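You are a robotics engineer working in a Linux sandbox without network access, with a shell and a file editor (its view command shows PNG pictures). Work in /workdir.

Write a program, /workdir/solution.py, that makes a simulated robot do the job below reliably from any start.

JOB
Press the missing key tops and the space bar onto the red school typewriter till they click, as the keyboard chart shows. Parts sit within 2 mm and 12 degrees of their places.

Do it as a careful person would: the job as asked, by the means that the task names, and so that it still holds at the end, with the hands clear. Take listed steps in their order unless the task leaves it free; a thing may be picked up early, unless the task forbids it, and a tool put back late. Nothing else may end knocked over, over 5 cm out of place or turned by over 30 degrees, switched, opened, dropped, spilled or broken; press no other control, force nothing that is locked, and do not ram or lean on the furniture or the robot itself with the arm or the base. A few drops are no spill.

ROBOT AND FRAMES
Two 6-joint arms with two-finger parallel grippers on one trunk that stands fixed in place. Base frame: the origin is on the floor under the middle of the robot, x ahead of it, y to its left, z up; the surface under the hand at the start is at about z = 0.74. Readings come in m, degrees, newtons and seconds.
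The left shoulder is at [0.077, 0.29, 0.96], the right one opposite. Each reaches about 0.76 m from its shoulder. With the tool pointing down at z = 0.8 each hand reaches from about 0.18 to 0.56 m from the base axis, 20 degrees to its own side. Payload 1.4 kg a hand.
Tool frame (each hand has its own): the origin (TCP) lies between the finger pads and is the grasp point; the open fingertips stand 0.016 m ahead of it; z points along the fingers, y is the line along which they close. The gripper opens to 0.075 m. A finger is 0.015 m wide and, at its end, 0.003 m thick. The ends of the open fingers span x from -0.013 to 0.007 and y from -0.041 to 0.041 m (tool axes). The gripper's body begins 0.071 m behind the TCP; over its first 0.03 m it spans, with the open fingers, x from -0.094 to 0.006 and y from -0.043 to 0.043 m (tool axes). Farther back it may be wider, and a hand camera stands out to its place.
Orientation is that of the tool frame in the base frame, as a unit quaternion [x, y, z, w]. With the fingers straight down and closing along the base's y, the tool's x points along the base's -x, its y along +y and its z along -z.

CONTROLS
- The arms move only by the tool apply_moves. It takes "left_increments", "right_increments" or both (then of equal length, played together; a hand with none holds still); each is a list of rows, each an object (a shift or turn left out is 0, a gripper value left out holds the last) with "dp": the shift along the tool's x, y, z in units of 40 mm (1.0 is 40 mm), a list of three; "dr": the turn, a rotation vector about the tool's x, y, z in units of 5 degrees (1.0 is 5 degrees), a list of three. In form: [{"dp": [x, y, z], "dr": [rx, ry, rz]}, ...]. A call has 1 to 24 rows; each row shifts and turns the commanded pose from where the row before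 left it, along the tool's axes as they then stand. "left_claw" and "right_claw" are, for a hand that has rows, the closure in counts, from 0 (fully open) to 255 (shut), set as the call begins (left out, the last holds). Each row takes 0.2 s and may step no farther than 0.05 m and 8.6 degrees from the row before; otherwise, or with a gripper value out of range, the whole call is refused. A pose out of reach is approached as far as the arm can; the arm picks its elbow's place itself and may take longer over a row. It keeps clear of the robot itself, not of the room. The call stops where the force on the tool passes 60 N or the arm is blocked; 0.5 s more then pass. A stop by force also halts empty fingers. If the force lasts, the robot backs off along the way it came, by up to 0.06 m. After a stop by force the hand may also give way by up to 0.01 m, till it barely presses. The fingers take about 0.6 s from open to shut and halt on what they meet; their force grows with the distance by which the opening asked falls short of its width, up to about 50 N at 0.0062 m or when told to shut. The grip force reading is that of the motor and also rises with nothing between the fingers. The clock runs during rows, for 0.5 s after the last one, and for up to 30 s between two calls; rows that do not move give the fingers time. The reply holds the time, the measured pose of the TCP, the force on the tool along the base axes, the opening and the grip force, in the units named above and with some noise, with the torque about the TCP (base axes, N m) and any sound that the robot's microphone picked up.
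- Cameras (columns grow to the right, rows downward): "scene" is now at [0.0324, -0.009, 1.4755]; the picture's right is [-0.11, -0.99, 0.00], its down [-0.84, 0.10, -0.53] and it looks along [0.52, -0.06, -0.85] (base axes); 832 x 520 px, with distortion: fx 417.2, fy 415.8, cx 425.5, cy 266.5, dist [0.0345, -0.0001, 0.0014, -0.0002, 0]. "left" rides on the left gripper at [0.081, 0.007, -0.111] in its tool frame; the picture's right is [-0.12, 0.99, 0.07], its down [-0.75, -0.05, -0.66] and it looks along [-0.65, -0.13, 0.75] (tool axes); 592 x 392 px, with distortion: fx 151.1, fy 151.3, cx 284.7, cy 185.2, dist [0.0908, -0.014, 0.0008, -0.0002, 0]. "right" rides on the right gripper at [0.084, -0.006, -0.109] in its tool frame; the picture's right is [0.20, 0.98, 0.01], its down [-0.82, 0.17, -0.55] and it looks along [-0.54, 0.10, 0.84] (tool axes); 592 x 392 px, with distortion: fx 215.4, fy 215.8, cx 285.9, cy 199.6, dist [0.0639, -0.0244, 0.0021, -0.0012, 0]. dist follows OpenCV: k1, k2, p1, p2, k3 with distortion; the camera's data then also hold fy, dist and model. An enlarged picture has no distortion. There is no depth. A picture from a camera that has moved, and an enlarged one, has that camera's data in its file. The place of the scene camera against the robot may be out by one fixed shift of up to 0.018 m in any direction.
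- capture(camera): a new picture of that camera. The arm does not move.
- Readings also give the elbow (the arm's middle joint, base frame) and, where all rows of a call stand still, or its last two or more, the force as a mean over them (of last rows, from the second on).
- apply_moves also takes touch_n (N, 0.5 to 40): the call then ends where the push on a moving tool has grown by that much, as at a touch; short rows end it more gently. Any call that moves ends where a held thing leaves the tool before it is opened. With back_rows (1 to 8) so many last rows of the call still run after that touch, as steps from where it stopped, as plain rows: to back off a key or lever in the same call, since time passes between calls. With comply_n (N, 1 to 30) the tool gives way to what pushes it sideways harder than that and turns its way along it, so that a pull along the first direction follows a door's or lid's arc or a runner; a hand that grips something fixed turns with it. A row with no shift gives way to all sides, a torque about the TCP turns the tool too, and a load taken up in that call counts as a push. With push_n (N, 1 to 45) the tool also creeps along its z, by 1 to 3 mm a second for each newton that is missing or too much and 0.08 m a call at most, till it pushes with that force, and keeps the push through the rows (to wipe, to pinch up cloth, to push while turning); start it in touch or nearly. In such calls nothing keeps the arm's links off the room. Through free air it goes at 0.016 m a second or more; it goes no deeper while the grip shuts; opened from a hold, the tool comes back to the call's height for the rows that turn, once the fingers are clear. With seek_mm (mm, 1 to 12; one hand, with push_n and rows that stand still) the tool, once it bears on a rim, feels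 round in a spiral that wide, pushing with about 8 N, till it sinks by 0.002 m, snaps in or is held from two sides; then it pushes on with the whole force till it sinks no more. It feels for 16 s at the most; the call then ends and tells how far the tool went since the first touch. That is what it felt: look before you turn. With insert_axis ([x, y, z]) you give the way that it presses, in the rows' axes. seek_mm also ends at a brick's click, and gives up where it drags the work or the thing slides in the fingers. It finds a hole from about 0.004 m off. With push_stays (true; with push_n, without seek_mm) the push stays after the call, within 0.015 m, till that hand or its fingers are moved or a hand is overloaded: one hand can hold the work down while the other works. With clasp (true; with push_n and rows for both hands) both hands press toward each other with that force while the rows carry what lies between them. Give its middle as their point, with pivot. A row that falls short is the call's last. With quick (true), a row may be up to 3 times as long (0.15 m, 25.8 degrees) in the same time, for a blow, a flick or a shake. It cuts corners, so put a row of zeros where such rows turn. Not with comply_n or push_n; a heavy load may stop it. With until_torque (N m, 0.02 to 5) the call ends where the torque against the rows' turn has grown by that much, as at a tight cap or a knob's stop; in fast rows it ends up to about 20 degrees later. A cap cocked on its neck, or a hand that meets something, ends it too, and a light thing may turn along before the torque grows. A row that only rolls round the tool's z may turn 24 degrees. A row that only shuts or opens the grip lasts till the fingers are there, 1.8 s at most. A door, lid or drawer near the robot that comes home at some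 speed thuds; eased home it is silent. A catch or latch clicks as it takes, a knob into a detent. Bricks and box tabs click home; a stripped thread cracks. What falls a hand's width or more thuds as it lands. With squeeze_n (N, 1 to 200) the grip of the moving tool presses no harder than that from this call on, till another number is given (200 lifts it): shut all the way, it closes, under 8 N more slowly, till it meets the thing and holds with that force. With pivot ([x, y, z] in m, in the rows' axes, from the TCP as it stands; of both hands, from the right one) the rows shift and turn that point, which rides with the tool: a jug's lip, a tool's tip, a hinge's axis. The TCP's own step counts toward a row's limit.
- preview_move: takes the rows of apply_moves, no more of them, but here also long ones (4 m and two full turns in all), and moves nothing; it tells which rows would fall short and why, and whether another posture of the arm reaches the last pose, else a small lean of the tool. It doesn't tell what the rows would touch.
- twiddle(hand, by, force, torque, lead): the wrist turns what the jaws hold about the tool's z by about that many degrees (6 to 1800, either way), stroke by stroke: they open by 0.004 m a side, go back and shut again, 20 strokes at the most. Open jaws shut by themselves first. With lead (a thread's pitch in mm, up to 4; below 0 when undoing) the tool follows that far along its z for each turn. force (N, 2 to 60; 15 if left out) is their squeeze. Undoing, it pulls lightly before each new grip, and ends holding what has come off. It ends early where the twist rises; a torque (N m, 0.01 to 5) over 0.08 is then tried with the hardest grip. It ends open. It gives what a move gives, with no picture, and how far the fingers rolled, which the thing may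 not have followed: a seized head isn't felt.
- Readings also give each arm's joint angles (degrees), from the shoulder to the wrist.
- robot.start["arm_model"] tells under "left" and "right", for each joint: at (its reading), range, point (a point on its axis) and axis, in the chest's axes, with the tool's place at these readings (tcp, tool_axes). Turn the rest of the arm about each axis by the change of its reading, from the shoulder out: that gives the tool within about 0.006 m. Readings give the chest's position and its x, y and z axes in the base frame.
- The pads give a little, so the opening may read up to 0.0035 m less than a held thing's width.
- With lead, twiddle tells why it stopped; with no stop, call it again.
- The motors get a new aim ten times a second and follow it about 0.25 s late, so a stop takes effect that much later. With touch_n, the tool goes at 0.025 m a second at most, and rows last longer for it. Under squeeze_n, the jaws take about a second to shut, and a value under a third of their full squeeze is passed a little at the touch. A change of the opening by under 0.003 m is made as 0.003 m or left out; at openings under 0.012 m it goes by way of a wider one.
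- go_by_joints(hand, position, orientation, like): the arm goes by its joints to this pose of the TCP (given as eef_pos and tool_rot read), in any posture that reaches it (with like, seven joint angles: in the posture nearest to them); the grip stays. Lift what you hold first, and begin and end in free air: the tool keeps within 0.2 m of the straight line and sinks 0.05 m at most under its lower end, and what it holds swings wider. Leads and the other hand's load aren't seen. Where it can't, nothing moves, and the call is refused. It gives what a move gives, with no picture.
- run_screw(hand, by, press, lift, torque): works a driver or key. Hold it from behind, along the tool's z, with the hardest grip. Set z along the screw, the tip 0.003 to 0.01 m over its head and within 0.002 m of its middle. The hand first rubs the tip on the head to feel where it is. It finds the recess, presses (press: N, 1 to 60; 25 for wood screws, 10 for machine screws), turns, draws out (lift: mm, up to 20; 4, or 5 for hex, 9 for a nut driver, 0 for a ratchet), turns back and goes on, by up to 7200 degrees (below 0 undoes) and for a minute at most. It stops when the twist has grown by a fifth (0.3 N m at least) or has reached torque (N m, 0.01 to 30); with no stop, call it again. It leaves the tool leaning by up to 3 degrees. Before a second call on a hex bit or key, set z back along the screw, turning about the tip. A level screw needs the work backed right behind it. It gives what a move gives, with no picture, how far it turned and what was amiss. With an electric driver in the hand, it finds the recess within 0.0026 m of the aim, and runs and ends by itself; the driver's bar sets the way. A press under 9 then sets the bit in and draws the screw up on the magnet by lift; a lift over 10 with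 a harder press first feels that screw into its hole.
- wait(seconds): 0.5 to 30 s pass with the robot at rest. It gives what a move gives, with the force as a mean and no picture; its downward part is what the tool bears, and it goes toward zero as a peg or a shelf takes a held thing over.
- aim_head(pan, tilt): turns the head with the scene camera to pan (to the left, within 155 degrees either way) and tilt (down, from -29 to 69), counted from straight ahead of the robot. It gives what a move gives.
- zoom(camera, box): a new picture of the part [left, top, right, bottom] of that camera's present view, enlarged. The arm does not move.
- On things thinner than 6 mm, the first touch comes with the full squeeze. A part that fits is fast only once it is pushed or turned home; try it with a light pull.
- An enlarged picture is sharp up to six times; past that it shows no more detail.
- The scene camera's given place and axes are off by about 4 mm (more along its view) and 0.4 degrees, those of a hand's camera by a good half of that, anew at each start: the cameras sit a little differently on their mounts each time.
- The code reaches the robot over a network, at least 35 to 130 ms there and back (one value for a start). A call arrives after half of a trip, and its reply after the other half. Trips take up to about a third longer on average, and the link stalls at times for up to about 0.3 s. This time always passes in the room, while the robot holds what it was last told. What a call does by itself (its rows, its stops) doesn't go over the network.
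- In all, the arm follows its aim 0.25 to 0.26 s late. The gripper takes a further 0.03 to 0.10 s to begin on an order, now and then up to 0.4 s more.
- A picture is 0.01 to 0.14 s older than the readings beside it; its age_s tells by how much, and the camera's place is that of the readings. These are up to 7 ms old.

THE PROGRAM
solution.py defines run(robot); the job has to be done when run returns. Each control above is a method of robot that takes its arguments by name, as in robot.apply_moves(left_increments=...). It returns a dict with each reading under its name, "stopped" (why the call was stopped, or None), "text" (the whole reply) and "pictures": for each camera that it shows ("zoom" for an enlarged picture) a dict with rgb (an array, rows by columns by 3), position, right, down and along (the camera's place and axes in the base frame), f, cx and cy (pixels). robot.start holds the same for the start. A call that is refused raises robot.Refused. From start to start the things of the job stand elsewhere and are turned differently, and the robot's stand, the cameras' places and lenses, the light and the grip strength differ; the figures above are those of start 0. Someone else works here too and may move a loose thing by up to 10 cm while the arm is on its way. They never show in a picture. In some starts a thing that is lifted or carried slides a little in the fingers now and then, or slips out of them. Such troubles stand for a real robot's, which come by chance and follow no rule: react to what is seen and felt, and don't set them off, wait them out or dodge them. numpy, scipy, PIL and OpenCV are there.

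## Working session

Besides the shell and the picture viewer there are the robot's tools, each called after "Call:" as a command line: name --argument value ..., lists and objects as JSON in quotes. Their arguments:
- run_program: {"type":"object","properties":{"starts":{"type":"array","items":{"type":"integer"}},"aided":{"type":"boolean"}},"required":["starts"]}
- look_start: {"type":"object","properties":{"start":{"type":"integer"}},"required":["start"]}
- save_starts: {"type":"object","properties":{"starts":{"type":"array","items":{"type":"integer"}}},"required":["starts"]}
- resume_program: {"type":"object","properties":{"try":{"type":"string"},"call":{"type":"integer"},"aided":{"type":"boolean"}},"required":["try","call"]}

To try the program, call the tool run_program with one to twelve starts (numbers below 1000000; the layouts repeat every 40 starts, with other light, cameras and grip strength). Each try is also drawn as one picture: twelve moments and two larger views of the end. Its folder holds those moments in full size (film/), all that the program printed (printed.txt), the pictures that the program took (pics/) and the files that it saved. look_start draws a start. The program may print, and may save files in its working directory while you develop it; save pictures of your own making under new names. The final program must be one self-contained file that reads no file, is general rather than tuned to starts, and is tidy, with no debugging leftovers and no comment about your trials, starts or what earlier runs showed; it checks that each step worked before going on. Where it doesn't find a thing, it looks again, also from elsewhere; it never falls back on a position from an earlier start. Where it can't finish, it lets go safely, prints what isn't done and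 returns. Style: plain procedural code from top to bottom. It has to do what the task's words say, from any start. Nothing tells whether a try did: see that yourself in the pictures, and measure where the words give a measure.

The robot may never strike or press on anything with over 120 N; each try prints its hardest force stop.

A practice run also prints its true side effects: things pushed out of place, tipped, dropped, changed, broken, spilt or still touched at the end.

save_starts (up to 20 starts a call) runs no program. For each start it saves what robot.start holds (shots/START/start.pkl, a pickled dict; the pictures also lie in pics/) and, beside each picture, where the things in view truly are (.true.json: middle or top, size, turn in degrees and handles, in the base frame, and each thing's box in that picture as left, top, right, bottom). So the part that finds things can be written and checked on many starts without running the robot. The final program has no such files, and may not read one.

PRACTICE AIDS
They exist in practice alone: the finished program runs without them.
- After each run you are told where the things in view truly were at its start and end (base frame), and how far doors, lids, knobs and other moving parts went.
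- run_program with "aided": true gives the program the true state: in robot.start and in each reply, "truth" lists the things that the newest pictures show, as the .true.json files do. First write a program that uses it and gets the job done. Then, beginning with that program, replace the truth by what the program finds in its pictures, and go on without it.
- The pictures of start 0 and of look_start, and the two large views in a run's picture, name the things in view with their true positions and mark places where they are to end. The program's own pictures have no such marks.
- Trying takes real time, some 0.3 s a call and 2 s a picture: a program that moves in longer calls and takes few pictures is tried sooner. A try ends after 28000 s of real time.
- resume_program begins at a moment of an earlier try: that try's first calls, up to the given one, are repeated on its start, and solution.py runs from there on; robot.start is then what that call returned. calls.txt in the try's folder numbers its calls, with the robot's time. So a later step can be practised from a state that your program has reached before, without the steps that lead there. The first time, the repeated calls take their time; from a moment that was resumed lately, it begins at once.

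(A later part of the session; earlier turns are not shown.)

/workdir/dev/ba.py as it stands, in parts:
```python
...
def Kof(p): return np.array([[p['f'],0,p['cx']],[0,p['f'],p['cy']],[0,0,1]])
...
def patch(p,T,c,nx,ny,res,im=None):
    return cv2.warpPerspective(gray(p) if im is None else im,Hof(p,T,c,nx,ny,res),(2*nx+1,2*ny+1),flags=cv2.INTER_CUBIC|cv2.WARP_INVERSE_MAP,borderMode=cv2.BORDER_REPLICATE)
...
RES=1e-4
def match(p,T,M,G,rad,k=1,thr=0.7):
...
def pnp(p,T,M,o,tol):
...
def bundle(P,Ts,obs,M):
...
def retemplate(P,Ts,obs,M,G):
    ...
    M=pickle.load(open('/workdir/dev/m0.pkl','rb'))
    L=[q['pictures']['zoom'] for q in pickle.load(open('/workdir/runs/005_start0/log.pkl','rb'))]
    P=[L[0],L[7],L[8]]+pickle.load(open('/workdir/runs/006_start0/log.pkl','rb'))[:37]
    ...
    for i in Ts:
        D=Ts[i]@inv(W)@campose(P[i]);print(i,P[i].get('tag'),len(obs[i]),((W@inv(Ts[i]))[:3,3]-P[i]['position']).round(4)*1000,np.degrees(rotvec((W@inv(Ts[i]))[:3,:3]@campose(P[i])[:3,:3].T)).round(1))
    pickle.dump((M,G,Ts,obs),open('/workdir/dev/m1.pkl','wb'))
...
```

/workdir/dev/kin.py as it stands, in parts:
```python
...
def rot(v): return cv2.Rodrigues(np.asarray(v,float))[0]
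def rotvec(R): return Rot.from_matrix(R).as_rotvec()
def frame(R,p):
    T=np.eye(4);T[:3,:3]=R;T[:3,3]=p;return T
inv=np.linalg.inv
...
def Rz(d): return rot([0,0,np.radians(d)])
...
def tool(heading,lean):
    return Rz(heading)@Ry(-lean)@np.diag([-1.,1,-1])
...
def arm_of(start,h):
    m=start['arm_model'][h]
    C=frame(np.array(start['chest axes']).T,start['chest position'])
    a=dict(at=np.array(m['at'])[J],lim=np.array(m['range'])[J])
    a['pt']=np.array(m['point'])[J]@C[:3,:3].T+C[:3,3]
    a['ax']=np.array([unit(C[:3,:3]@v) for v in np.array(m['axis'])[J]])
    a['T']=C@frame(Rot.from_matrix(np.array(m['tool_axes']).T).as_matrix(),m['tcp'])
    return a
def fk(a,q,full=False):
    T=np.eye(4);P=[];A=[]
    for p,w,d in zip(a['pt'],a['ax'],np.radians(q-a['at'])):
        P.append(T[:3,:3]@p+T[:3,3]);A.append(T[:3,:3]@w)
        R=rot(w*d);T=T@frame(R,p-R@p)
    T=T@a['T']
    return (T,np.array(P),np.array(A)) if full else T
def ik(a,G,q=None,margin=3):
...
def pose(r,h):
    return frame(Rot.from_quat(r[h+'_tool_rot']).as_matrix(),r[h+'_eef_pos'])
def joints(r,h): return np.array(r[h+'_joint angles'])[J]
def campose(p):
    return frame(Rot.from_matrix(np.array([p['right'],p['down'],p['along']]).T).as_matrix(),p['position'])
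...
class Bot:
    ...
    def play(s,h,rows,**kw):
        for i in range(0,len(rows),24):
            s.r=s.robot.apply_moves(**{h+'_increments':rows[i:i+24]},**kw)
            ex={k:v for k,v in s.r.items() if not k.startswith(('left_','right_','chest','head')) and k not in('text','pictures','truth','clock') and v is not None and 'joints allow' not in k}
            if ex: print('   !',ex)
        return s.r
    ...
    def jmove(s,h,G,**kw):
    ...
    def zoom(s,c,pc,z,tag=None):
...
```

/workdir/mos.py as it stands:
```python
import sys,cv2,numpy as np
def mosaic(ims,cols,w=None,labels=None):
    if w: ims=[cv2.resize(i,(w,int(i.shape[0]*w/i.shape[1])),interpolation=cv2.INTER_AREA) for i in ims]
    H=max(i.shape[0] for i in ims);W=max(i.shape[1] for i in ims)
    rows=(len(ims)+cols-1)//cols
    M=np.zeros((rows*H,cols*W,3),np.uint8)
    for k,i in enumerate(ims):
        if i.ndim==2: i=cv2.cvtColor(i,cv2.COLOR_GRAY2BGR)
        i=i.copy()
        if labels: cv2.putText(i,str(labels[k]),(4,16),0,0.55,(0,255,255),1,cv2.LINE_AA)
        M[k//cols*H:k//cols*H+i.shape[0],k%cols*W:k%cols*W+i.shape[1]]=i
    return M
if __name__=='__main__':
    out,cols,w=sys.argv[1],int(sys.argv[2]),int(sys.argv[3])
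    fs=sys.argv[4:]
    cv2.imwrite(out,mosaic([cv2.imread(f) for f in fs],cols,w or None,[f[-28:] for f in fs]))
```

View /workdir/tmp/a.png

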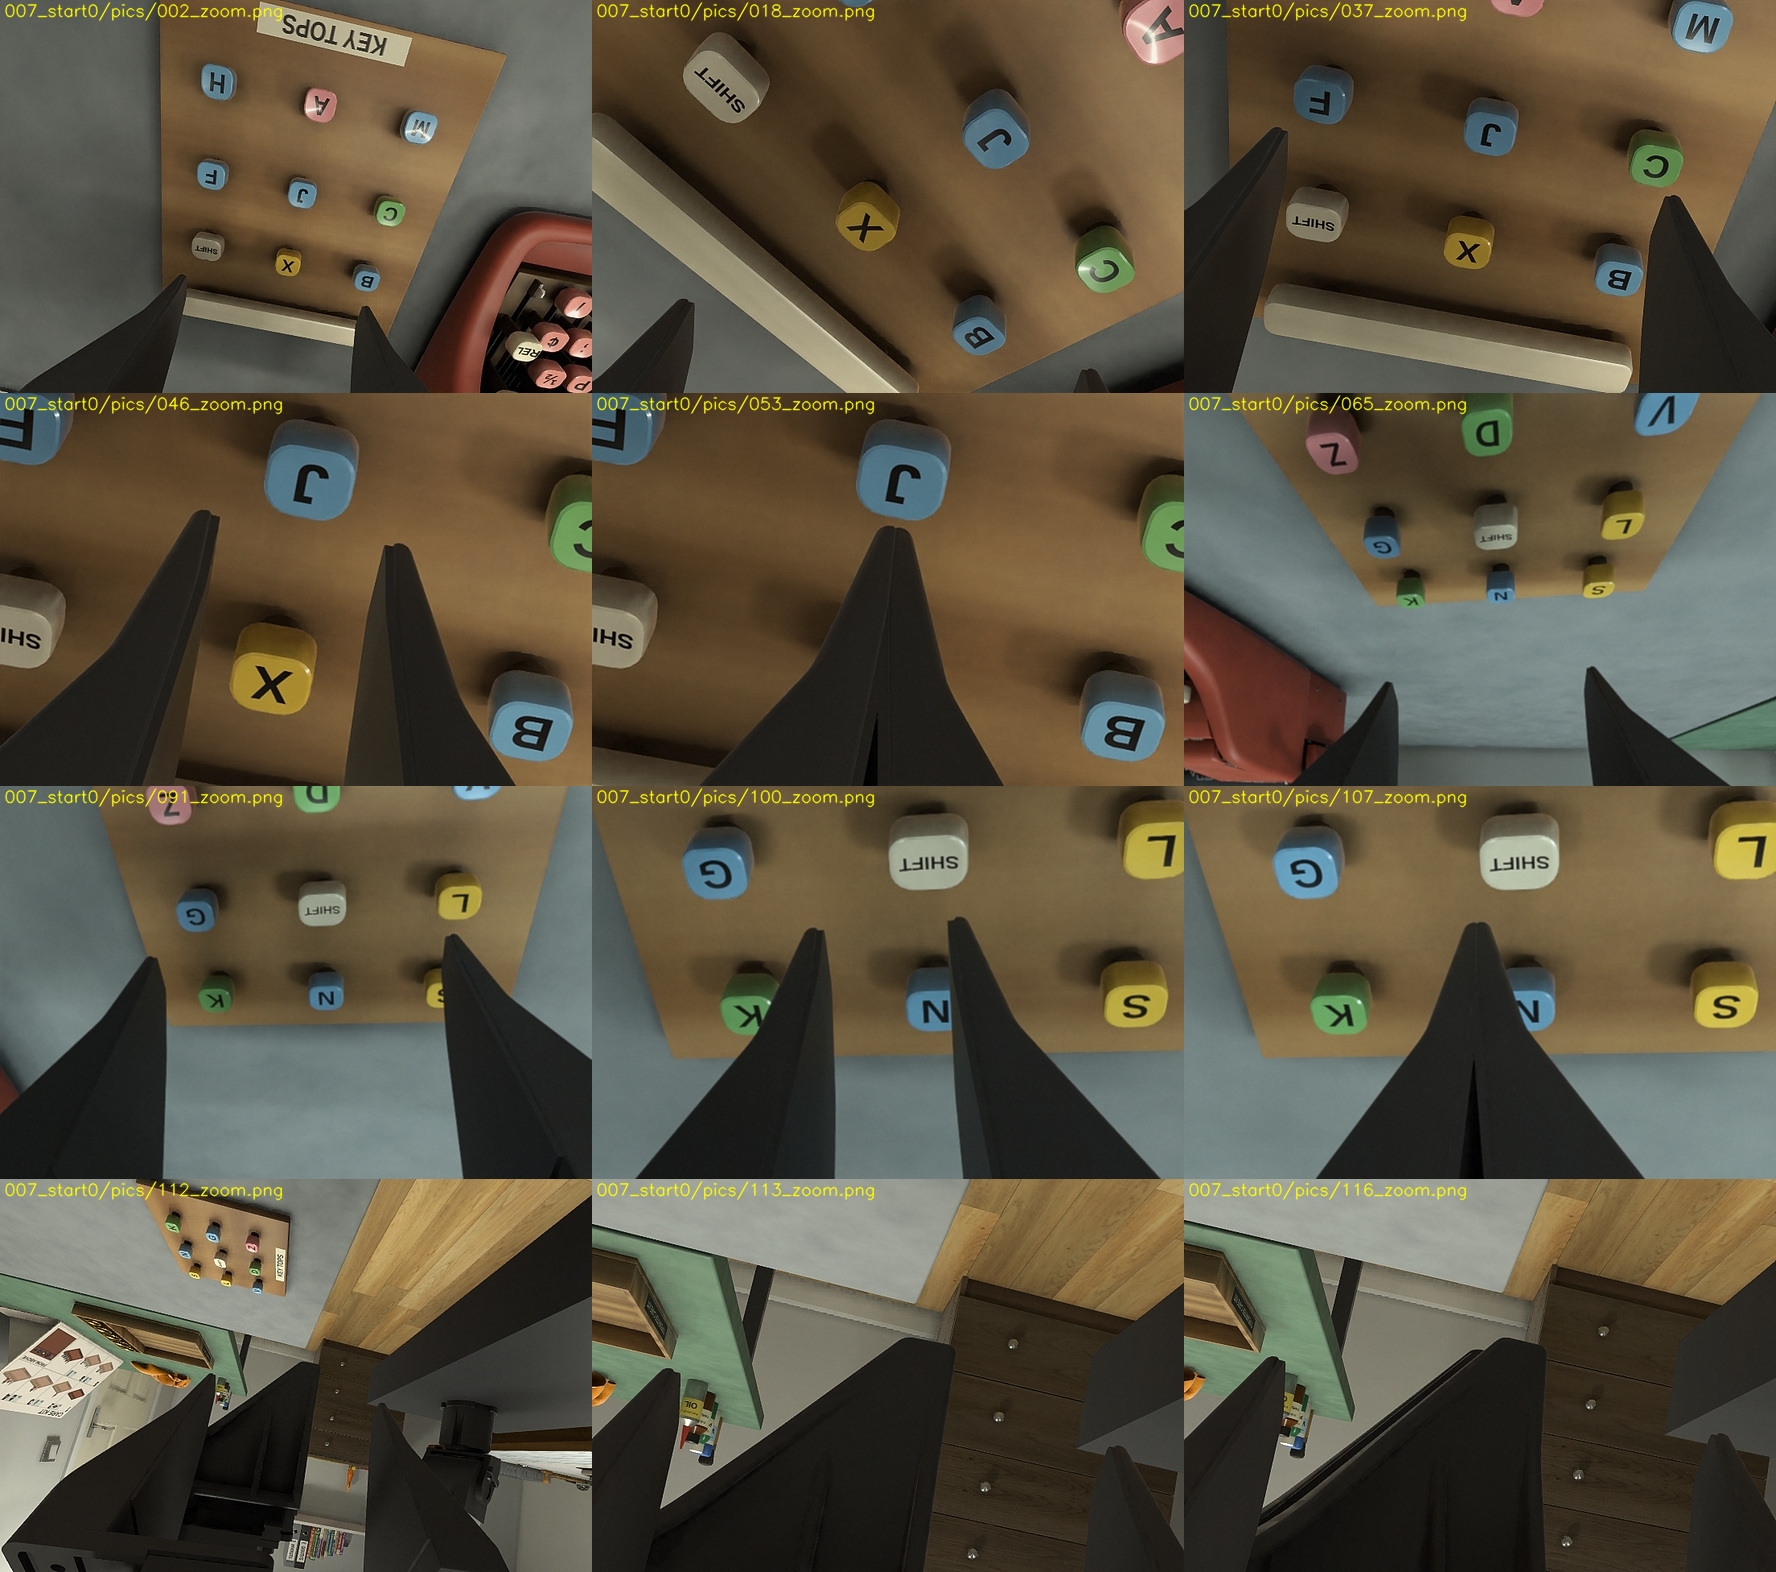

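```bash
cd /workdir; cat > dev/barack.py <<'E'
from ba import *
L=[q['pictures']['zoom'] for q in pickle.load(open('/workdir/runs/005_start0/log.pkl','rb'))]
A=pickle.load(open('/workdir/runs/007_start0/log.pkl','rb'))
def bbox(b,w=65):
    g=(cv2.resize(b,None,fx=5,fy=5,interpolation=cv2.INTER_CUBIC)<0.55).astype(np.uint8)
    n,lab,st,_=cv2.connectedComponentsWithStats(g)
    ok=[i for i in range(1,n) if st[i,0]>120 and st[i,1]>170 and st[i,0]+st[i,2]<885 and st[i,1]+st[i,3]<735 and st[i,4]>2000]
    if not ok: return np.zeros(3),0,0
    ys,xs=np.nonzero(np.isin(lab,ok))
    return np.array([(xs.min()+xs.max()+1-g.shape[1])/10,-(ys.min()+ys.max()+1-g.shape[0])/10,0])*RES,float(np.ptp(xs)/50),float(np.ptp(ys)/50)
out={};ims=[]
for h,sc,W,px in(('right',L[1],frame(Rz(-87),[0.424,-0.302,0.74]),dict(B=(1031,195),X=(1149,178),SHIFT=(1264,161),C=(1062,286),J=(1183,268),F=(1301,250),M=(1095,381),A=(1218,362),H=(1340,343),KEY=(1190,453),TO=(1239,445),PS=(1277,439))),
  ('left',L[2],frame(Rz(-89),[0.412,0.2655,0.74]),dict(S=(251,658),N=(381,642),K=(512,627),L=(238,759),SHIFT=(373,742),G=(506,726),V=(226,866),D=(364,848),Z=(501,831),KEY=(328,945),TO=(379,938),PS=(422,932)))):
    P=[sc]+[p for p in A if p['cam']==h and p['tag'][0] in('rack','finger')]
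    T0=inv(campose(sc))@W;M={}
    for n,(u,v) in px.items():
        u,v=(u-832,v) if h=='right' else (u,v-518)
        C=inv(T0);d=C[:3,:3]@inv(Kof(sc))@[u,v,1];z=0.008 if n in('KEY','TO','PS') else 0.0255
        M[n]=C[:3,3]+d*(z-C[2,3])/d[2]
    size=lambda n:(66,28) if n=='SHIFT' else (100,62) if n in('KEY','TO','PS') else (46,46)
    G={n:patch(P[0],T0,M[n],*size(n),RES) for n in M}
    Ts={}
    for it in range(4):
        obs={}
        for i,p in enumerate(P):
            T=Ts.pop(i,None)
            if T is None:
                T=inv(campose(p))@W
                s=pnp(p,T,M,match(p,T,M,G,0.035,3,0.6),6)
                if s is None: continue
                T=s[0]
            s=pnp(p,T,M,match(p,T,M,G,0.004,1,0.85 if it<2 else 0.93),8)
            if s: Ts[i],obs[i]=s[:2]
        M,Ts=bundle(P,Ts,obs,M)
        retemplate(P,Ts,obs,M,G)
    ns=list(M)[:9]
    B={n:np.zeros((181,201) if n in ns else (181,261),np.float32) for n in M}
    for it in range(3):
        retemplate(P,Ts,obs,M,B)
        for n in ns: M[n]=M[n]+bbox(B[n])[0]
        X=np.array([M[n] for n in ns]);Y=np.array([[(i%3-1)*0.0475,(1-i//3)*0.041,0] for i in range(9)])
        R=Rot.align_vectors(X-X.mean(0),Y)[0].as_matrix();F=frame(R,X.mean(0))
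        M={n:(inv(F)@np.r_[v,1])[:3] for n,v in M.items()};Ts={i:T@F for i,T in Ts.items()}
    retemplate(P,Ts,obs,M,B)
    for k in M: print(k,(M[k]*1000).round(2),bbox(B[k])[1:])
    for i in list(Ts)[::3]:
        W2=W@frame(np.eye(3),[0,0,0.0255]);print(i,P[i].get('tag'),len(obs[i]),((W2@inv(Ts[i]))[:3,3]-P[i]['position']).round(4)*1000,np.degrees(rotvec((W2@inv(Ts[i]))[:3,:3]@campose(P[i])[:3,:3].T)).round(1))
    out[h]=(M,B,Ts,obs);ims+=[np.clip(g*200,0,255).astype(np.uint8) for g in B.values()]
pickle.dump(out,open('/workdir/dev/r1.pkl','wb'))
cv2.imwrite('/workdir/tmp/a.png',mosaic(ims,6))
E
cd dev; python3 barack.py
```

```text
ba 0.021842379067363887 22
ba 0.016603439926017163 22
ba 0.014104532303311205 20
ba 0.014477180647397529 21
B [-4.726e+01  4.143e+01 -2.000e-02] (6.36, 7.26)
X [ 0.   41.45  0.  ] (6.52, 7.28)
SHIFT [4.745e+01 4.142e+01 1.000e-02] (12.72, 3.32)
C [-47.31  -0.05   0.  ] (6.56, 7.2)
J [-0.33 -0.01  0.01] (4.8, 7.18)
F [4.738e+01 3.000e-02 1.000e-02] (5.32, 7.2)
M [-4.729e+01 -4.144e+01  3.000e-02] (6.76, 6.68)
A [ 4.000e-02 -4.144e+01 -2.000e-02] (6.92, 7.2)
H [ 4.732e+01 -4.139e+01 -1.000e-02] (6.16, 7.24)
KEY [-16.02 -69.33 -15.13] (6.04, 6.56)
TO [  2.87 -69.22 -15.14] (5.62, 6.54)
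PS [ 17.55 -69.19 -15.17] (5.38, 6.54)
0 None 12 [ -1.2 -11.5  -3.6] [ 0.2 -0.4  0.1]
3 ('rack', 0, 0, 0.03) 5 [0.8 0.1 2.1] [-2.2  0.5  2.9]
6 ('rack', 0, 20, 0.03) 6 [-0.7 -0.8  1.9] [-2.7  0.6  2.1]
9 ('rack', 0, 35, 0.03) 5 [-1.4 -1.2  1.2] [-2.9  0.6  1.4]
14 ('rack', 80, 15, -0.04) 5 [6.2 4.4 5.4] [-2.7 -0.   3.1]
18 ('rack', -40, 15, 0.03) 5 [-3.8  0.9 -0.6] [-2.3  0.8  2.6]
21 ('rack', -80, 15, 0.03) 6 [-5.9  2.9 -2.5] [-2.   0.7  2.9]
ba 0.019013783697540823 12
ba 0.014936865384650019 12
ba 0.011112738959595473 12
ba 0.011112429949778516 12
S [-4.725e+01  4.133e+01 -3.000e-02] (5.72, 6.96)
N [-6.000e-02  4.136e+01  1.000e-02] (5.96, 7.0)
K [4.727e+01 4.132e+01 1.000e-02] (6.2, 7.0)
L [-4.711e+01 -4.000e-02 -0.000e+00] (5.22, 6.96)
SHIFT [0.21 0.02 0.03] (12.36, 3.0)
G [ 4.71e+01 -0.00e+00 -1.00e-02] (6.54, 6.9)
V [-47.31 -41.37   0.  ] (6.0, 7.0)
D [-6.000e-02 -4.134e+01  2.000e-02] (5.88, 7.06)
Z [ 4.719e+01 -4.127e+01 -4.000e-02] (5.56, 7.0)
KEY [-15.33 -69.62 -15.07] (12.04, 6.4)
TO [  2.09 -69.51 -15.1 ] (5.48, 6.36)
PS [ 16.86 -69.37 -15.11] (5.16, 6.36)
0 None 12 [ 0.7 -4.2 -4.9] [ 0.1 -0.3 -0.4]
7 ('rack', 0, 35, 0) 6 [-0.5  1.2  0.6] [-3.1 -4.5 -0.2]
16 ('rack', -40, 15, 0) 8 [-4.4 -1.6 -6.1] [-3.  -4.3  0.8]
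20 ('rack', -80, 15, -0.04) 7 [-8.2 -1.1 -4. ] [-3.  -4.2  1.4]
```

View /workdir/tmp/a.png

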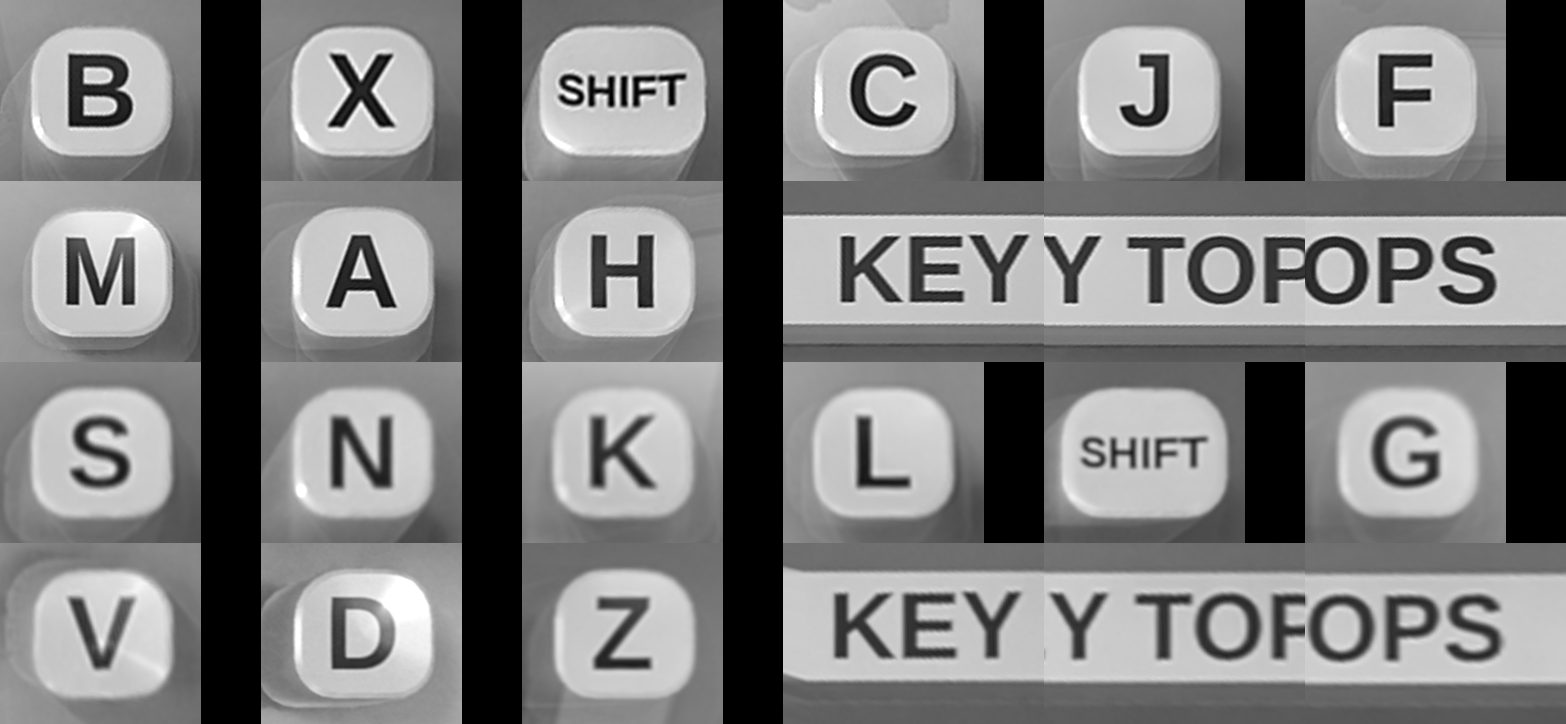

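```bash
cd /workdir; cat > dev/mkmodel.py <<'E'
from ba import *
M,B,Ts,obs=pickle.load(open('m2.pkl','rb'))
R=pickle.load(open('r1.pkl','rb'))
def crop(b,nx,ny,dx=0,dy=0): return cv2.getRectSubPix(b,(2*nx+1,2*ny+1),(b.shape[1]//2+dx*10,b.shape[0]//2-dy*10))
G={};KB={}
for n in '234567890QERTYUIOP':
    d=(-2.34,1.02) if n=='6' else (0,0)
    G[n]=crop(B[n],46,46,*d);KB[n]=M[n]+np.r_[d,0]/1000
for n in('half','cent',';',',','/'): G[n]=crop(B[n],46,46);KB[n]=M[n]
RK={}
for h in('left','right'):
    m,b=R[h][:2];RK[h]={}
    for i,n in enumerate(m):
        if i<9:
            c=np.array([(i%3-1)*0.0473,(1-i//3)*0.0414,0]);RK[h][n]=c
            G[n]=crop(b[n],*((68,28) if n=='SHIFT' else (46,46)),*((c-m[n])[:2]*1000 if n in 'JG' else (0,0)))
        else:
            G[n]=crop(b[n],90,48);RK[h][n]=R['right'][0][n]
pickle.dump((G,KB,RK),open('model.pkl','wb'))
E
cat > dev/kfit.py <<'E'
from ba import *
G,KB,RK=pickle.load(open('model.pkl','rb'))
P=pickle.load(open('/workdir/runs/006_start0/log.pkl','rb'))
W=frame(Rz(-87),[0.537,-0.037,0.74])
st=pickle.load(open('/workdir/shots/0/start.pkl','rb'));a=arm_of(st,'right')
X=inv(pose(st,'right'))@campose(st['pictures']['right'])
D=[]
for p in P:
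    if p['tag'][0]=='kb' and p['f']>600: continue
    T=inv(campose(p))@W
    s=pnp(p,T,KB,match(p,T,KB,G,0.025,3,0.6),6)
    if s is None: continue
    for i in range(2): s=pnp(p,s[0],KB,match(p,s[0],KB,G,0.002,1,0.8),2)
    Tt=W@inv(s[0])@inv(X);Tr=campose(p)@inv(X);q=joints(p['r'],'right')
    print(p['tag'],len(s[1]),(Tr[:3,3]*1000).round(1),((Tt-Tr)[:3,3]*1000).round(2),np.degrees(rotvec(Tt[:3,:3]@Tr[:3,:3].T)).round(2),'fk',((fk(a,q)-Tr)[:3,3]*1000).round(1))
    D.append((p['tag'][0],ik(a,Tr,q,-5),W@inv(s[0])))
D=[d for d in D if d[0]=='kb']
def f(x):
    r=[]
    for _,q,C in D:
        C=inv(W)@C;C[:3,3]*=1+x[9];C=W@frame(Rz(0),x[6:9])@C
        E=inv(C)@fk(a,q+x[:6])@X@frame(rot(x[13:16]),x[10:13]);r+=[*E[:3,3]*1000,*np.degrees(rotvec(E[:3,:3]))*3]
    return np.r_[r,x[10:13]*100,x[13:16]*100]
s=least_squares(f,np.zeros(16));print(s.x.round(4));print(s.fun[:-6].reshape(-1,6).round(2))
E
cd dev; python3 mkmodel.py; python3 kfit.py
```

```text
('kb', 0, 0, 0) 20 [426.8 -54.  891.4] [-4.29  9.06 -2.61] [-2.62 -0.92  2.7 ] fk [-0.2 -0.4 -0. ]
('kb', 0, -20, 0) 13 [ 369.1 -103.3  868.8] [-2.24  8.2  -3.38] [-1.8  -1.08  3.26] fk [ 0.  -0.2 -0.2]
('kb', 0, 20, 0) 21 [428.  -54.7 860.5] [-4.03  6.86 -3.04] [-3.22 -0.82  1.77] fk [ 0.2 -0.  -0.2]
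('kb', 0, 45, 0) 17 [427.4 -54.  849.9] [-4.77  6.41 -2.9 ] [-3.68 -0.83  0.67] fk [0.2 0.3 0. ]
('kb', 35, 30, 0) 22 [428.8 -82.7 871. ] [-4.58  7.13 -3.47] [-3.39 -1.13  1.26] fk [0.  0.1 0.3]
('kb', 70, 35, 0) 21 [ 427.  -104.1  869.1] [-3.43  7.66 -5.01] [-3.21 -1.47  1.39] fk [-0.2 -0.2 -0.5]
('kb', 90, 45, 0) 12 [ 429.  -103.4  871.7] [-2.97  8.41 -5.95] [-3.03 -1.63  1.5 ] fk [-0.  0. -0.]
('kb', -30, 30, 0) 23 [407.2 -53.8 870.1] [-3.97  7.76 -1.3 ] [-3.21 -0.79  1.88] fk [-0.2 -0.1 -0.1]Traceback (most recent call last):
  File "/workdir/dev/kfit.py", line 13, in <module>
    for i in range(2): s=pnp(p,s[0],KB,match(p,s[0],KB,G,0.002,1,0.8),2)
                               ~^^^
TypeError: 'NoneType' object is not subscriptable
```

```bash
cd /workdir/dev; sed -i 's/    for i in range(2): s=pnp(p,s\[0\],KB,match(p,s\[0\],KB,G,0.002,1,0.8),2)/    for i in range(2): s=s and pnp(p,s[0],KB,match(p,s[0],KB,G,0.002,1,0.8),2)\n    if not s: continue/' kfit.py; python3 kfit.py | tail -n +9 | cut -d f -f1
```

```text
('step', 0, 0.3) 17 [428.2 -53.5 841.9] [-5.46  8.53 -2.52] [-3.35 -0.97  1.84] 
('step', 0, 0.3) 18 [429.3 -53.3 842.6] [-5.3   8.17 -2.69] [-3.35 -0.91  1.82] 
('step', 0, 0.3) 18 [429.3 -53.4 842.6] [-5.29  8.26 -2.68] [-3.34 -0.92  1.82] 
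('step', 0, 0.3) 18 [429.4 -53.5 842.1] [-5.4   8.22 -2.61] [-3.33 -0.92  1.83] 
('step', 0, -0.3) 18 [429.4 -53.5 842.1] [-5.4   8.21 -2.62] [-3.33 -0.92  1.84] 
('step', 0, -0.3) 19 [428.8 -53.3 841.4] [-4.87  7.97 -2.2 ] [-3.35 -0.94  1.76] 
('step', 0, -0.3) 18 [428.2 -53.7 841.2] [-4.94  7.83 -2.76] [-3.37 -0.92  1.74] 
('step', 0, -0.3) 18 [428.2 -53.7 841.2] [-4.94  7.83 -2.77] [-3.37 -0.92  1.74] 
('step', 0, 1) 18 [428.1 -53.4 841.1] [-4.88  7.63 -2.6 ] [-3.36 -0.93  1.72] 
('step', 0, 1) 18 [430.1 -52.9 841.7] [-5.16  8.33 -2.3 ] [-3.34 -0.91  1.78] 
('step', 0, -1) 18 [429.9 -52.7 841.9] [-5.07  8.09 -2.55] [-3.34 -0.91  1.76] 
('step', 0, -1) 18 [427.7 -53.7 841. ] [-4.75  7.68 -2.92] [-3.35 -0.93  1.73] 
('step', 1, 0.3) 18 [427.7 -53.7 840.8] [-4.74  7.69 -2.81] [-3.35 -0.93  1.73] 
('step', 1, 0.3) 18 [426.8 -53.3 840.4] [-4.39  6.92 -2.99] [-3.36 -0.92  1.63] 
('step', 1, 0.3) 18 [426.8 -53.3 840.5] [-4.39  6.92 -3.09] [-3.36 -0.92  1.63] 
('step', 1, 0.3) 18 [426.8 -53.3 840.5] [-4.39  6.92 -3.09] [-3.37 -0.92  1.62] 
('step', 1, -0.3) 18 [427.6 -53.1 840.7] [-4.59  7.26 -2.55] [-3.34 -0.94  1.67] 
('step', 1, -0.3) 18 [427.9 -53.5 841. ] [-4.77  7.65 -2.72] [-3.34 -0.93  1.71] 
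('step', 1, -0.3) 18 [427.8 -53.9 840.8] [-4.9   7.86 -2.67] [-3.36 -0.91  1.73] 
('step', 1, -0.3) 18 [427.8 -53.9 840.8] [-4.91  7.86 -2.67] [-3.36 -0.91  1.73] 
('step', 1, 1) 18 [427.7 -53.5 841. ] [-4.75  7.56 -2.65] [-3.36 -0.91  1.69] 
('step', 1, 1) 18 [428.4 -51.6 842.1] [-4.29  6.52 -2.4 ] [-3.33 -0.95  1.58] 
('step', 1, -1) 19 [428.5 -52.9 842.2] [-4.81  7.51 -2.87] [-3.35 -0.93  1.67] 
('step', 1, -1) 19 [428.5 -52.9 842.2] [-4.81  7.51 -2.87] [-3.35 -0.93  1.67] 
('step', 2, 0.3) 18 [427.9 -54.4 841.4] [-5.    8.4  -2.88] [-3.35 -0.92  1.81] 
('step', 2, 0.3) 18 [427.8 -54.  841.5] [-4.83  8.05 -2.82] [-3.35 -0.89  1.76] 
('step', 2, 0.3) 18 [427.8 -54.  841.5] [-4.83  8.06 -2.82] [-3.35 -0.89  1.76] 
('step', 2, 0.3) 18 [427.8 -54.  841.5] [-4.83  8.05 -2.82] [-3.35 -0.89  1.76] 
('step', 2, -0.3) 18 [427.8 -54.  841.5] [-4.83  8.05 -2.81] [-3.35 -0.89  1.76] 
('step', 2, -0.3) 18 [427.8 -54.  841.5] [-4.83  8.05 -2.81] [-3.35 -0.88  1.76] 
('step', 2, -0.3) 19 [427.8 -52.9 841.9] [-4.64  7.12 -3.16] [-3.39 -0.88  1.64] 
('step', 2, -0.3) 18 [427.9 -53.5 841.4] [-4.86  7.7  -2.83] [-3.36 -0.91  1.7 ] 
('step', 2, 1) 19 [428.4 -54.  841.9] [-5.3   8.24 -3.02] [-3.37 -0.86  1.79] 
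('step', 2, 1) 19 [428.6 -54.3 842.6] [-5.56  8.46 -2.84] [-3.37 -0.91  1.79] 
('step', 2, -1) 19 [427.8 -53.5 842.6] [-4.74  7.63 -2.8 ] [-3.37 -0.9   1.69] 
('step', 2, -1) 19 [428.  -53.7 842.3] [-4.91  7.93 -2.58] [-3.36 -0.91  1.72] 
[ 6.8700e-01 -1.6410e-01  8.2500e-01 -1.5460e-01  3.0077e+00 -2.0828e+00
  1.3700e-02  1.7000e-03  2.0000e-04  5.5000e-03  3.0000e-04  1.0000e-04
 -2.0000e-03  2.0000e-03  3.5000e-03  2.2000e-03]
[[-1.12  0.35  0.82  0.02  0.07 -0.23]
 [-0.69 -0.22 -1.05  1.58  0.27 -0.74]
 [ 0.5   0.16 -0.31 -0.72  0.15 -0.15]
 [ 0.49  1.2  -0.64 -0.53 -0.46  0.64]
 [-0.1  -0.04  0.49 -0.19 -0.49  0.24]
 [ 0.04 -0.36  0.15  0.11 -0.2   0.21]
 [ 0.68 -1.21  0.61  0.2   0.02 -0.02]
 [ 0.19  0.13 -0.05 -0.58  0.45 -0.1 ]]
```

```bash
cd /workdir; cat > dev/vis.py <<'E'
from ba import *
G,KB,RK=pickle.load(open('/workdir/dev/model.pkl','rb'))
def locate(p,T,M,rad=0.025):
    s=pnp(p,T,M,match(p,T,M,G,rad,3,0.6),6)
    for i in range(2): s=s and pnp(p,s[0],M,match(p,s[0],M,G,0.002,1,0.8),2)
    return s and s[0]
E
cat > solution.py <<'E'
import sys,pickle; sys.path.insert(0,'/workdir/dev')
from vis import *
def run(robot):
    b=Bot(robot)
    W=frame(Rz(-87),[0.537,-0.037,0.74])
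    kb=(W@[0.012,-0.09,0.05,1])[:3]
    b.jmove('left',frame(tool(0,20),[0.3,0.45,0.98]))
    h='right'
    b.jmove(h,frame(tool(0,20),kb+[-0.02,0,0.05]))
    P=np.r_[kb,1];rng=np.random.default_rng(0)
    def path(pts,still=0,**kw):
        R=b.T(h)[:3,:3];pts=np.array(pts,float);d=np.diff(np.r_[[[0,0,0]],pts],axis=0)/1000
        b.play(h,[{'dp':[float(v) for v in R.T@x/0.04]} for x in d]+[{}]*still,**kw)
    def true():
        p=b.zoom(h,(inv(b.T(h)@b.cam[h])@P)[:3],2.2)
        T=locate(p,inv(campose(p))@W,KB)
        return (W@inv(T)@inv(b.cam[h]))[:3,3]*1000,(campose(p)@inv(b.cam[h]))[:3,3]*1000
    v=np.array([-5,-4,6.])
    S={'direct':lambda d:[d],
       'fast':lambda d:[v+d,v+d,d],
       'slow':lambda d:[v+d,v+d]+[v*k/5+d for k in range(4,-1,-1)],
       'up':lambda d:[d+[0,0,k] for k in(8,8,6,4,2,0)],
       'spiral':lambda d:[d+a*np.array([np.cos(k*1.57),np.sin(k*1.57),0.7*np.sin(k*1.1)]) for k,a in enumerate(np.linspace(3,0,16))],
       'fine':lambda d:[d+a*np.array([np.cos(k*1.57),np.sin(k*1.57),0.7*np.sin(k*1.1)]) for k,a in enumerate(np.linspace(0.6,0,16))],
       'creep':lambda d:[d*k/10 for k in range(1,11)]}
    for n,f in S.items():
        c=np.zeros(3);E=[];F=[]
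        for i in range(9):
            t=rng.uniform(-1,1,3) if i<8 else np.zeros(3);path(f(t-c));c=t
            a,r=true();E.append(a-c);F.append(r-c)
        print(n,np.mean(E[1:],0).round(2),np.std(E[1:],0).round(2),'read',np.mean(F[1:],0).round(2),np.std(F[1:],0).round(2))
    path([[0,0,8],[0,0,0]])
    for i in range(4): print(np.round(true(),2).tolist());b.play(h,[{}]*5)
    for i in range(2): b.r=robot.wait(seconds=3);print(np.round(true(),2).tolist())
    print('descent')
    path([[0,0,12]])
    for i in range(12): print(np.round(true(),2).tolist());path([[0,0,-1.5]])
E
```

```text
(no output)
```

Call:
run_program --starts '[0]' --aided true

```text
start 0: the program ran to its end; ended at 202 s after 166 calls; force stops 0; side effects: none; picture: runs/008_start0/film.png
truly, at the start (base frame, m): red school typewriter middle [0.537, -0.037, 0.816], turned -87.0 degrees; space bar middle [0.507, -0.298, 0.762], turned -87.0 degrees; letter a key top middle [0.383, -0.304, 0.761], turned -87.0 degrees; letter s key top middle [0.452, 0.314, 0.761], turned -89.0 degrees; letter d key top middle [0.37, 0.265, 0.761], turned -89.0 degrees; letter f key top middle [0.426, -0.349, 0.761], turned -87.0 degrees; letter g key top middle [0.413, 0.218, 0.761], turned -89.0 degrees; letter h key top middle [0.385, -0.351, 0.761], turned -87.0 degrees; letter j key top middle [0.424, -0.302, 0.761], turned -87.0 degrees; letter k key top middle [0.454, 0.219, 0.761], turned -89.0 degrees; letter l key top middle [0.411, 0.313, 0.761], turned -89.0 degrees; letter z key top middle [0.371, 0.217, 0.761], turned -89.0 degrees; letter x key top middle [0.465, -0.3, 0.761], turned -87.0 degrees; letter c key top middle [0.422, -0.255, 0.761], turned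 -87.0 degrees; letter v key top middle [0.369, 0.312, 0.761], turned -89.0 degrees; letter b key top middle [0.463, -0.252, 0.761], turned -87.0 degrees
truly, at the end (base frame, m): red school typewriter middle [0.537, -0.037, 0.816], turned -87.0 degrees; space bar middle [0.507, -0.298, 0.762], turned -87.0 degrees; letter a key top middle [0.383, -0.304, 0.761], turned -87.0 degrees; letter s key top middle [0.452, 0.314, 0.761], turned -89.0 degrees; letter d key top middle [0.37, 0.265, 0.761], turned -89.0 degrees; letter f key top middle [0.426, -0.349, 0.761], turned -87.0 degrees; letter g key top middle [0.413, 0.218, 0.761], turned -89.0 degrees; letter h key top middle [0.385, -0.351, 0.761], turned -87.0 degrees; letter j key top middle [0.424, -0.302, 0.761], turned -87.0 degrees; letter k key top middle [0.454, 0.219, 0.761], turned -89.0 degrees; letter l key top middle [0.411, 0.313, 0.761], turned -89.0 degrees; letter z key top middle [0.371, 0.217, 0.761], turned -89.0 degrees; letter x key top middle [0.465, -0.3, 0.761], turned -87.0 degrees; letter c key top middle [0.422, -0.255, 0.761], turned -87.0 degrees; letter v key top middle [0.369, 0.312, 0.761], turned -89.0 degrees; letter b key top middle [0.463, -0.252, 0.761], turned -87.0 degrees
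direct [422.25 -46.82 837.21] [0.7  0.59 0.68] read [426.86 -54.5  839.9 ] [0.5  0.43 0.43]
fast [422.87 -46.97 837.96] [0.27 0.6  0.16] read [427.64 -54.85 840.37] [0.37 0.39 0.22]
slow [421.79 -47.93 837.51] [0.51 0.62 0.7 ] read [426.15 -55.25 840.03] [0.53 0.33 0.64]
up [422.47 -47.42 836.78] [0.56 0.78 0.31] read [426.91 -55.   839.14] [0.7  0.48 0.33]
spiral [421.88 -47.56 834.83] [0.4  0.42 0.44] read [426.28 -55.   837.57] [0.29 0.29 0.46]
fine [421.7  -47.73 834.13] [0.6  0.32 0.43] read [426.17 -55.12 836.79] [0.49 0.26 0.5 ]
creep [422.79 -46.63 833.99] [0.48 0.47 0.44] read [427.09 -53.9  836.68] [0.33 0.47 0.42]
[[423.14, -46.29, 834.98], [427.61, -53.96, 837.25]]
[[423.14, -46.3, 834.98], [427.61, -53.96, 837.25]]
[[423.14, -46.3, 834.98], [427.61, -53.96, 837.25]]
[[423.14, -46.3, 834.97], [427.61, -53.96, 837.25]]
[[423.14, -46.3, 834.97], [427.61, -53.96, 837.25]]
[[423.14, -46.3, 834.97], [427.51, -53.96, 837.25]]
descent
[[422.7, -46.66, 843.82], [427.13, -54.04, 846.77]]
[[422.58, -46.74, 843.44], [426.92, -53.96, 846.25]]
[[422.33, -46.94, 842.5], [426.61, -54.05, 845.25]]
[[422.86, -46.53, 842.52], [427.37, -54.36, 844.79]]
[[422.86, -46.5, 840.68], [427.17, -53.79, 842.91]]
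[[422.82, -46.54, 839.45], [427.01, -53.61, 841.72]]
[[423.03, -46.41, 837.95], [427.29, -54.07, 840.47]]
[[422.87, -46.49, 836.94], [427.05, -54.0, 839.26]]
[[422.71, -46.59, 834.47], [427.34, -54.31, 836.88]]
[[423.01, -46.41, 834.27], [427.81, -54.57, 836.58]]
[[423.67, -45.91, 831.9], [428.21, -53.69, 834.3]]
[[423.5, -46.06, 830.35], [427.85, -53.51, 833.06]]
```

```bash
cd /workdir; cat > dev/fing.py <<'E'
from vis import *
A=pickle.load(open('/workdir/runs/007_start0/log.pkl','rb'))
def plane(p,T,o,eu,ev,n=150,m=150,res=1e-4,g=0.6):
    S=np.c_[np.r_[eu,0]*res,-np.r_[ev,0]*res,np.r_[o-np.array(eu)*n*res+np.array(ev)*m*res,1]]
    im=cv2.warpPerspective(p['rgb'][...,::-1].copy(),Kof(p)@T[:3]@S,(2*n+1,2*m+1),flags=cv2.INTER_CUBIC|cv2.WARP_INVERSE_MAP)
    im=(255*(im/255.)**g).astype(np.uint8)
    im[m%50::50,::5]=(0,255,0);im[::5,n%50::50]=(0,255,0);im[m,::2]=(0,0,255);im[::2,n]=(0,0,255)
    return im
if __name__=='__main__':
    ims=[]
    for p in A:
        if p['tag'][0]=='finger' and p['tag'][1] in(0,160,255):
            h=p['cam'];T=inv(campose(p))@pose(p['r'],h);w=p['r'][h+'_width']
            for s in((-1,1) if w else (0,)): ims.append(plane(p,T,np.array([0.005,s*w/2,0.016]),[0,1,0],[0,0,1],res=1e-4))
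    p=A[-3];ims.append(plane(p,inv(campose(p))@pose(p['r'],'left'),np.array([0,-0.009,0.0]),[1,0,0],[0,0,1],res=2e-4))
    cv2.imwrite('/workdir/tmp/a.png',mosaic(ims,5))
E
cd dev; python3 fing.py
```

```text
(no output)
```

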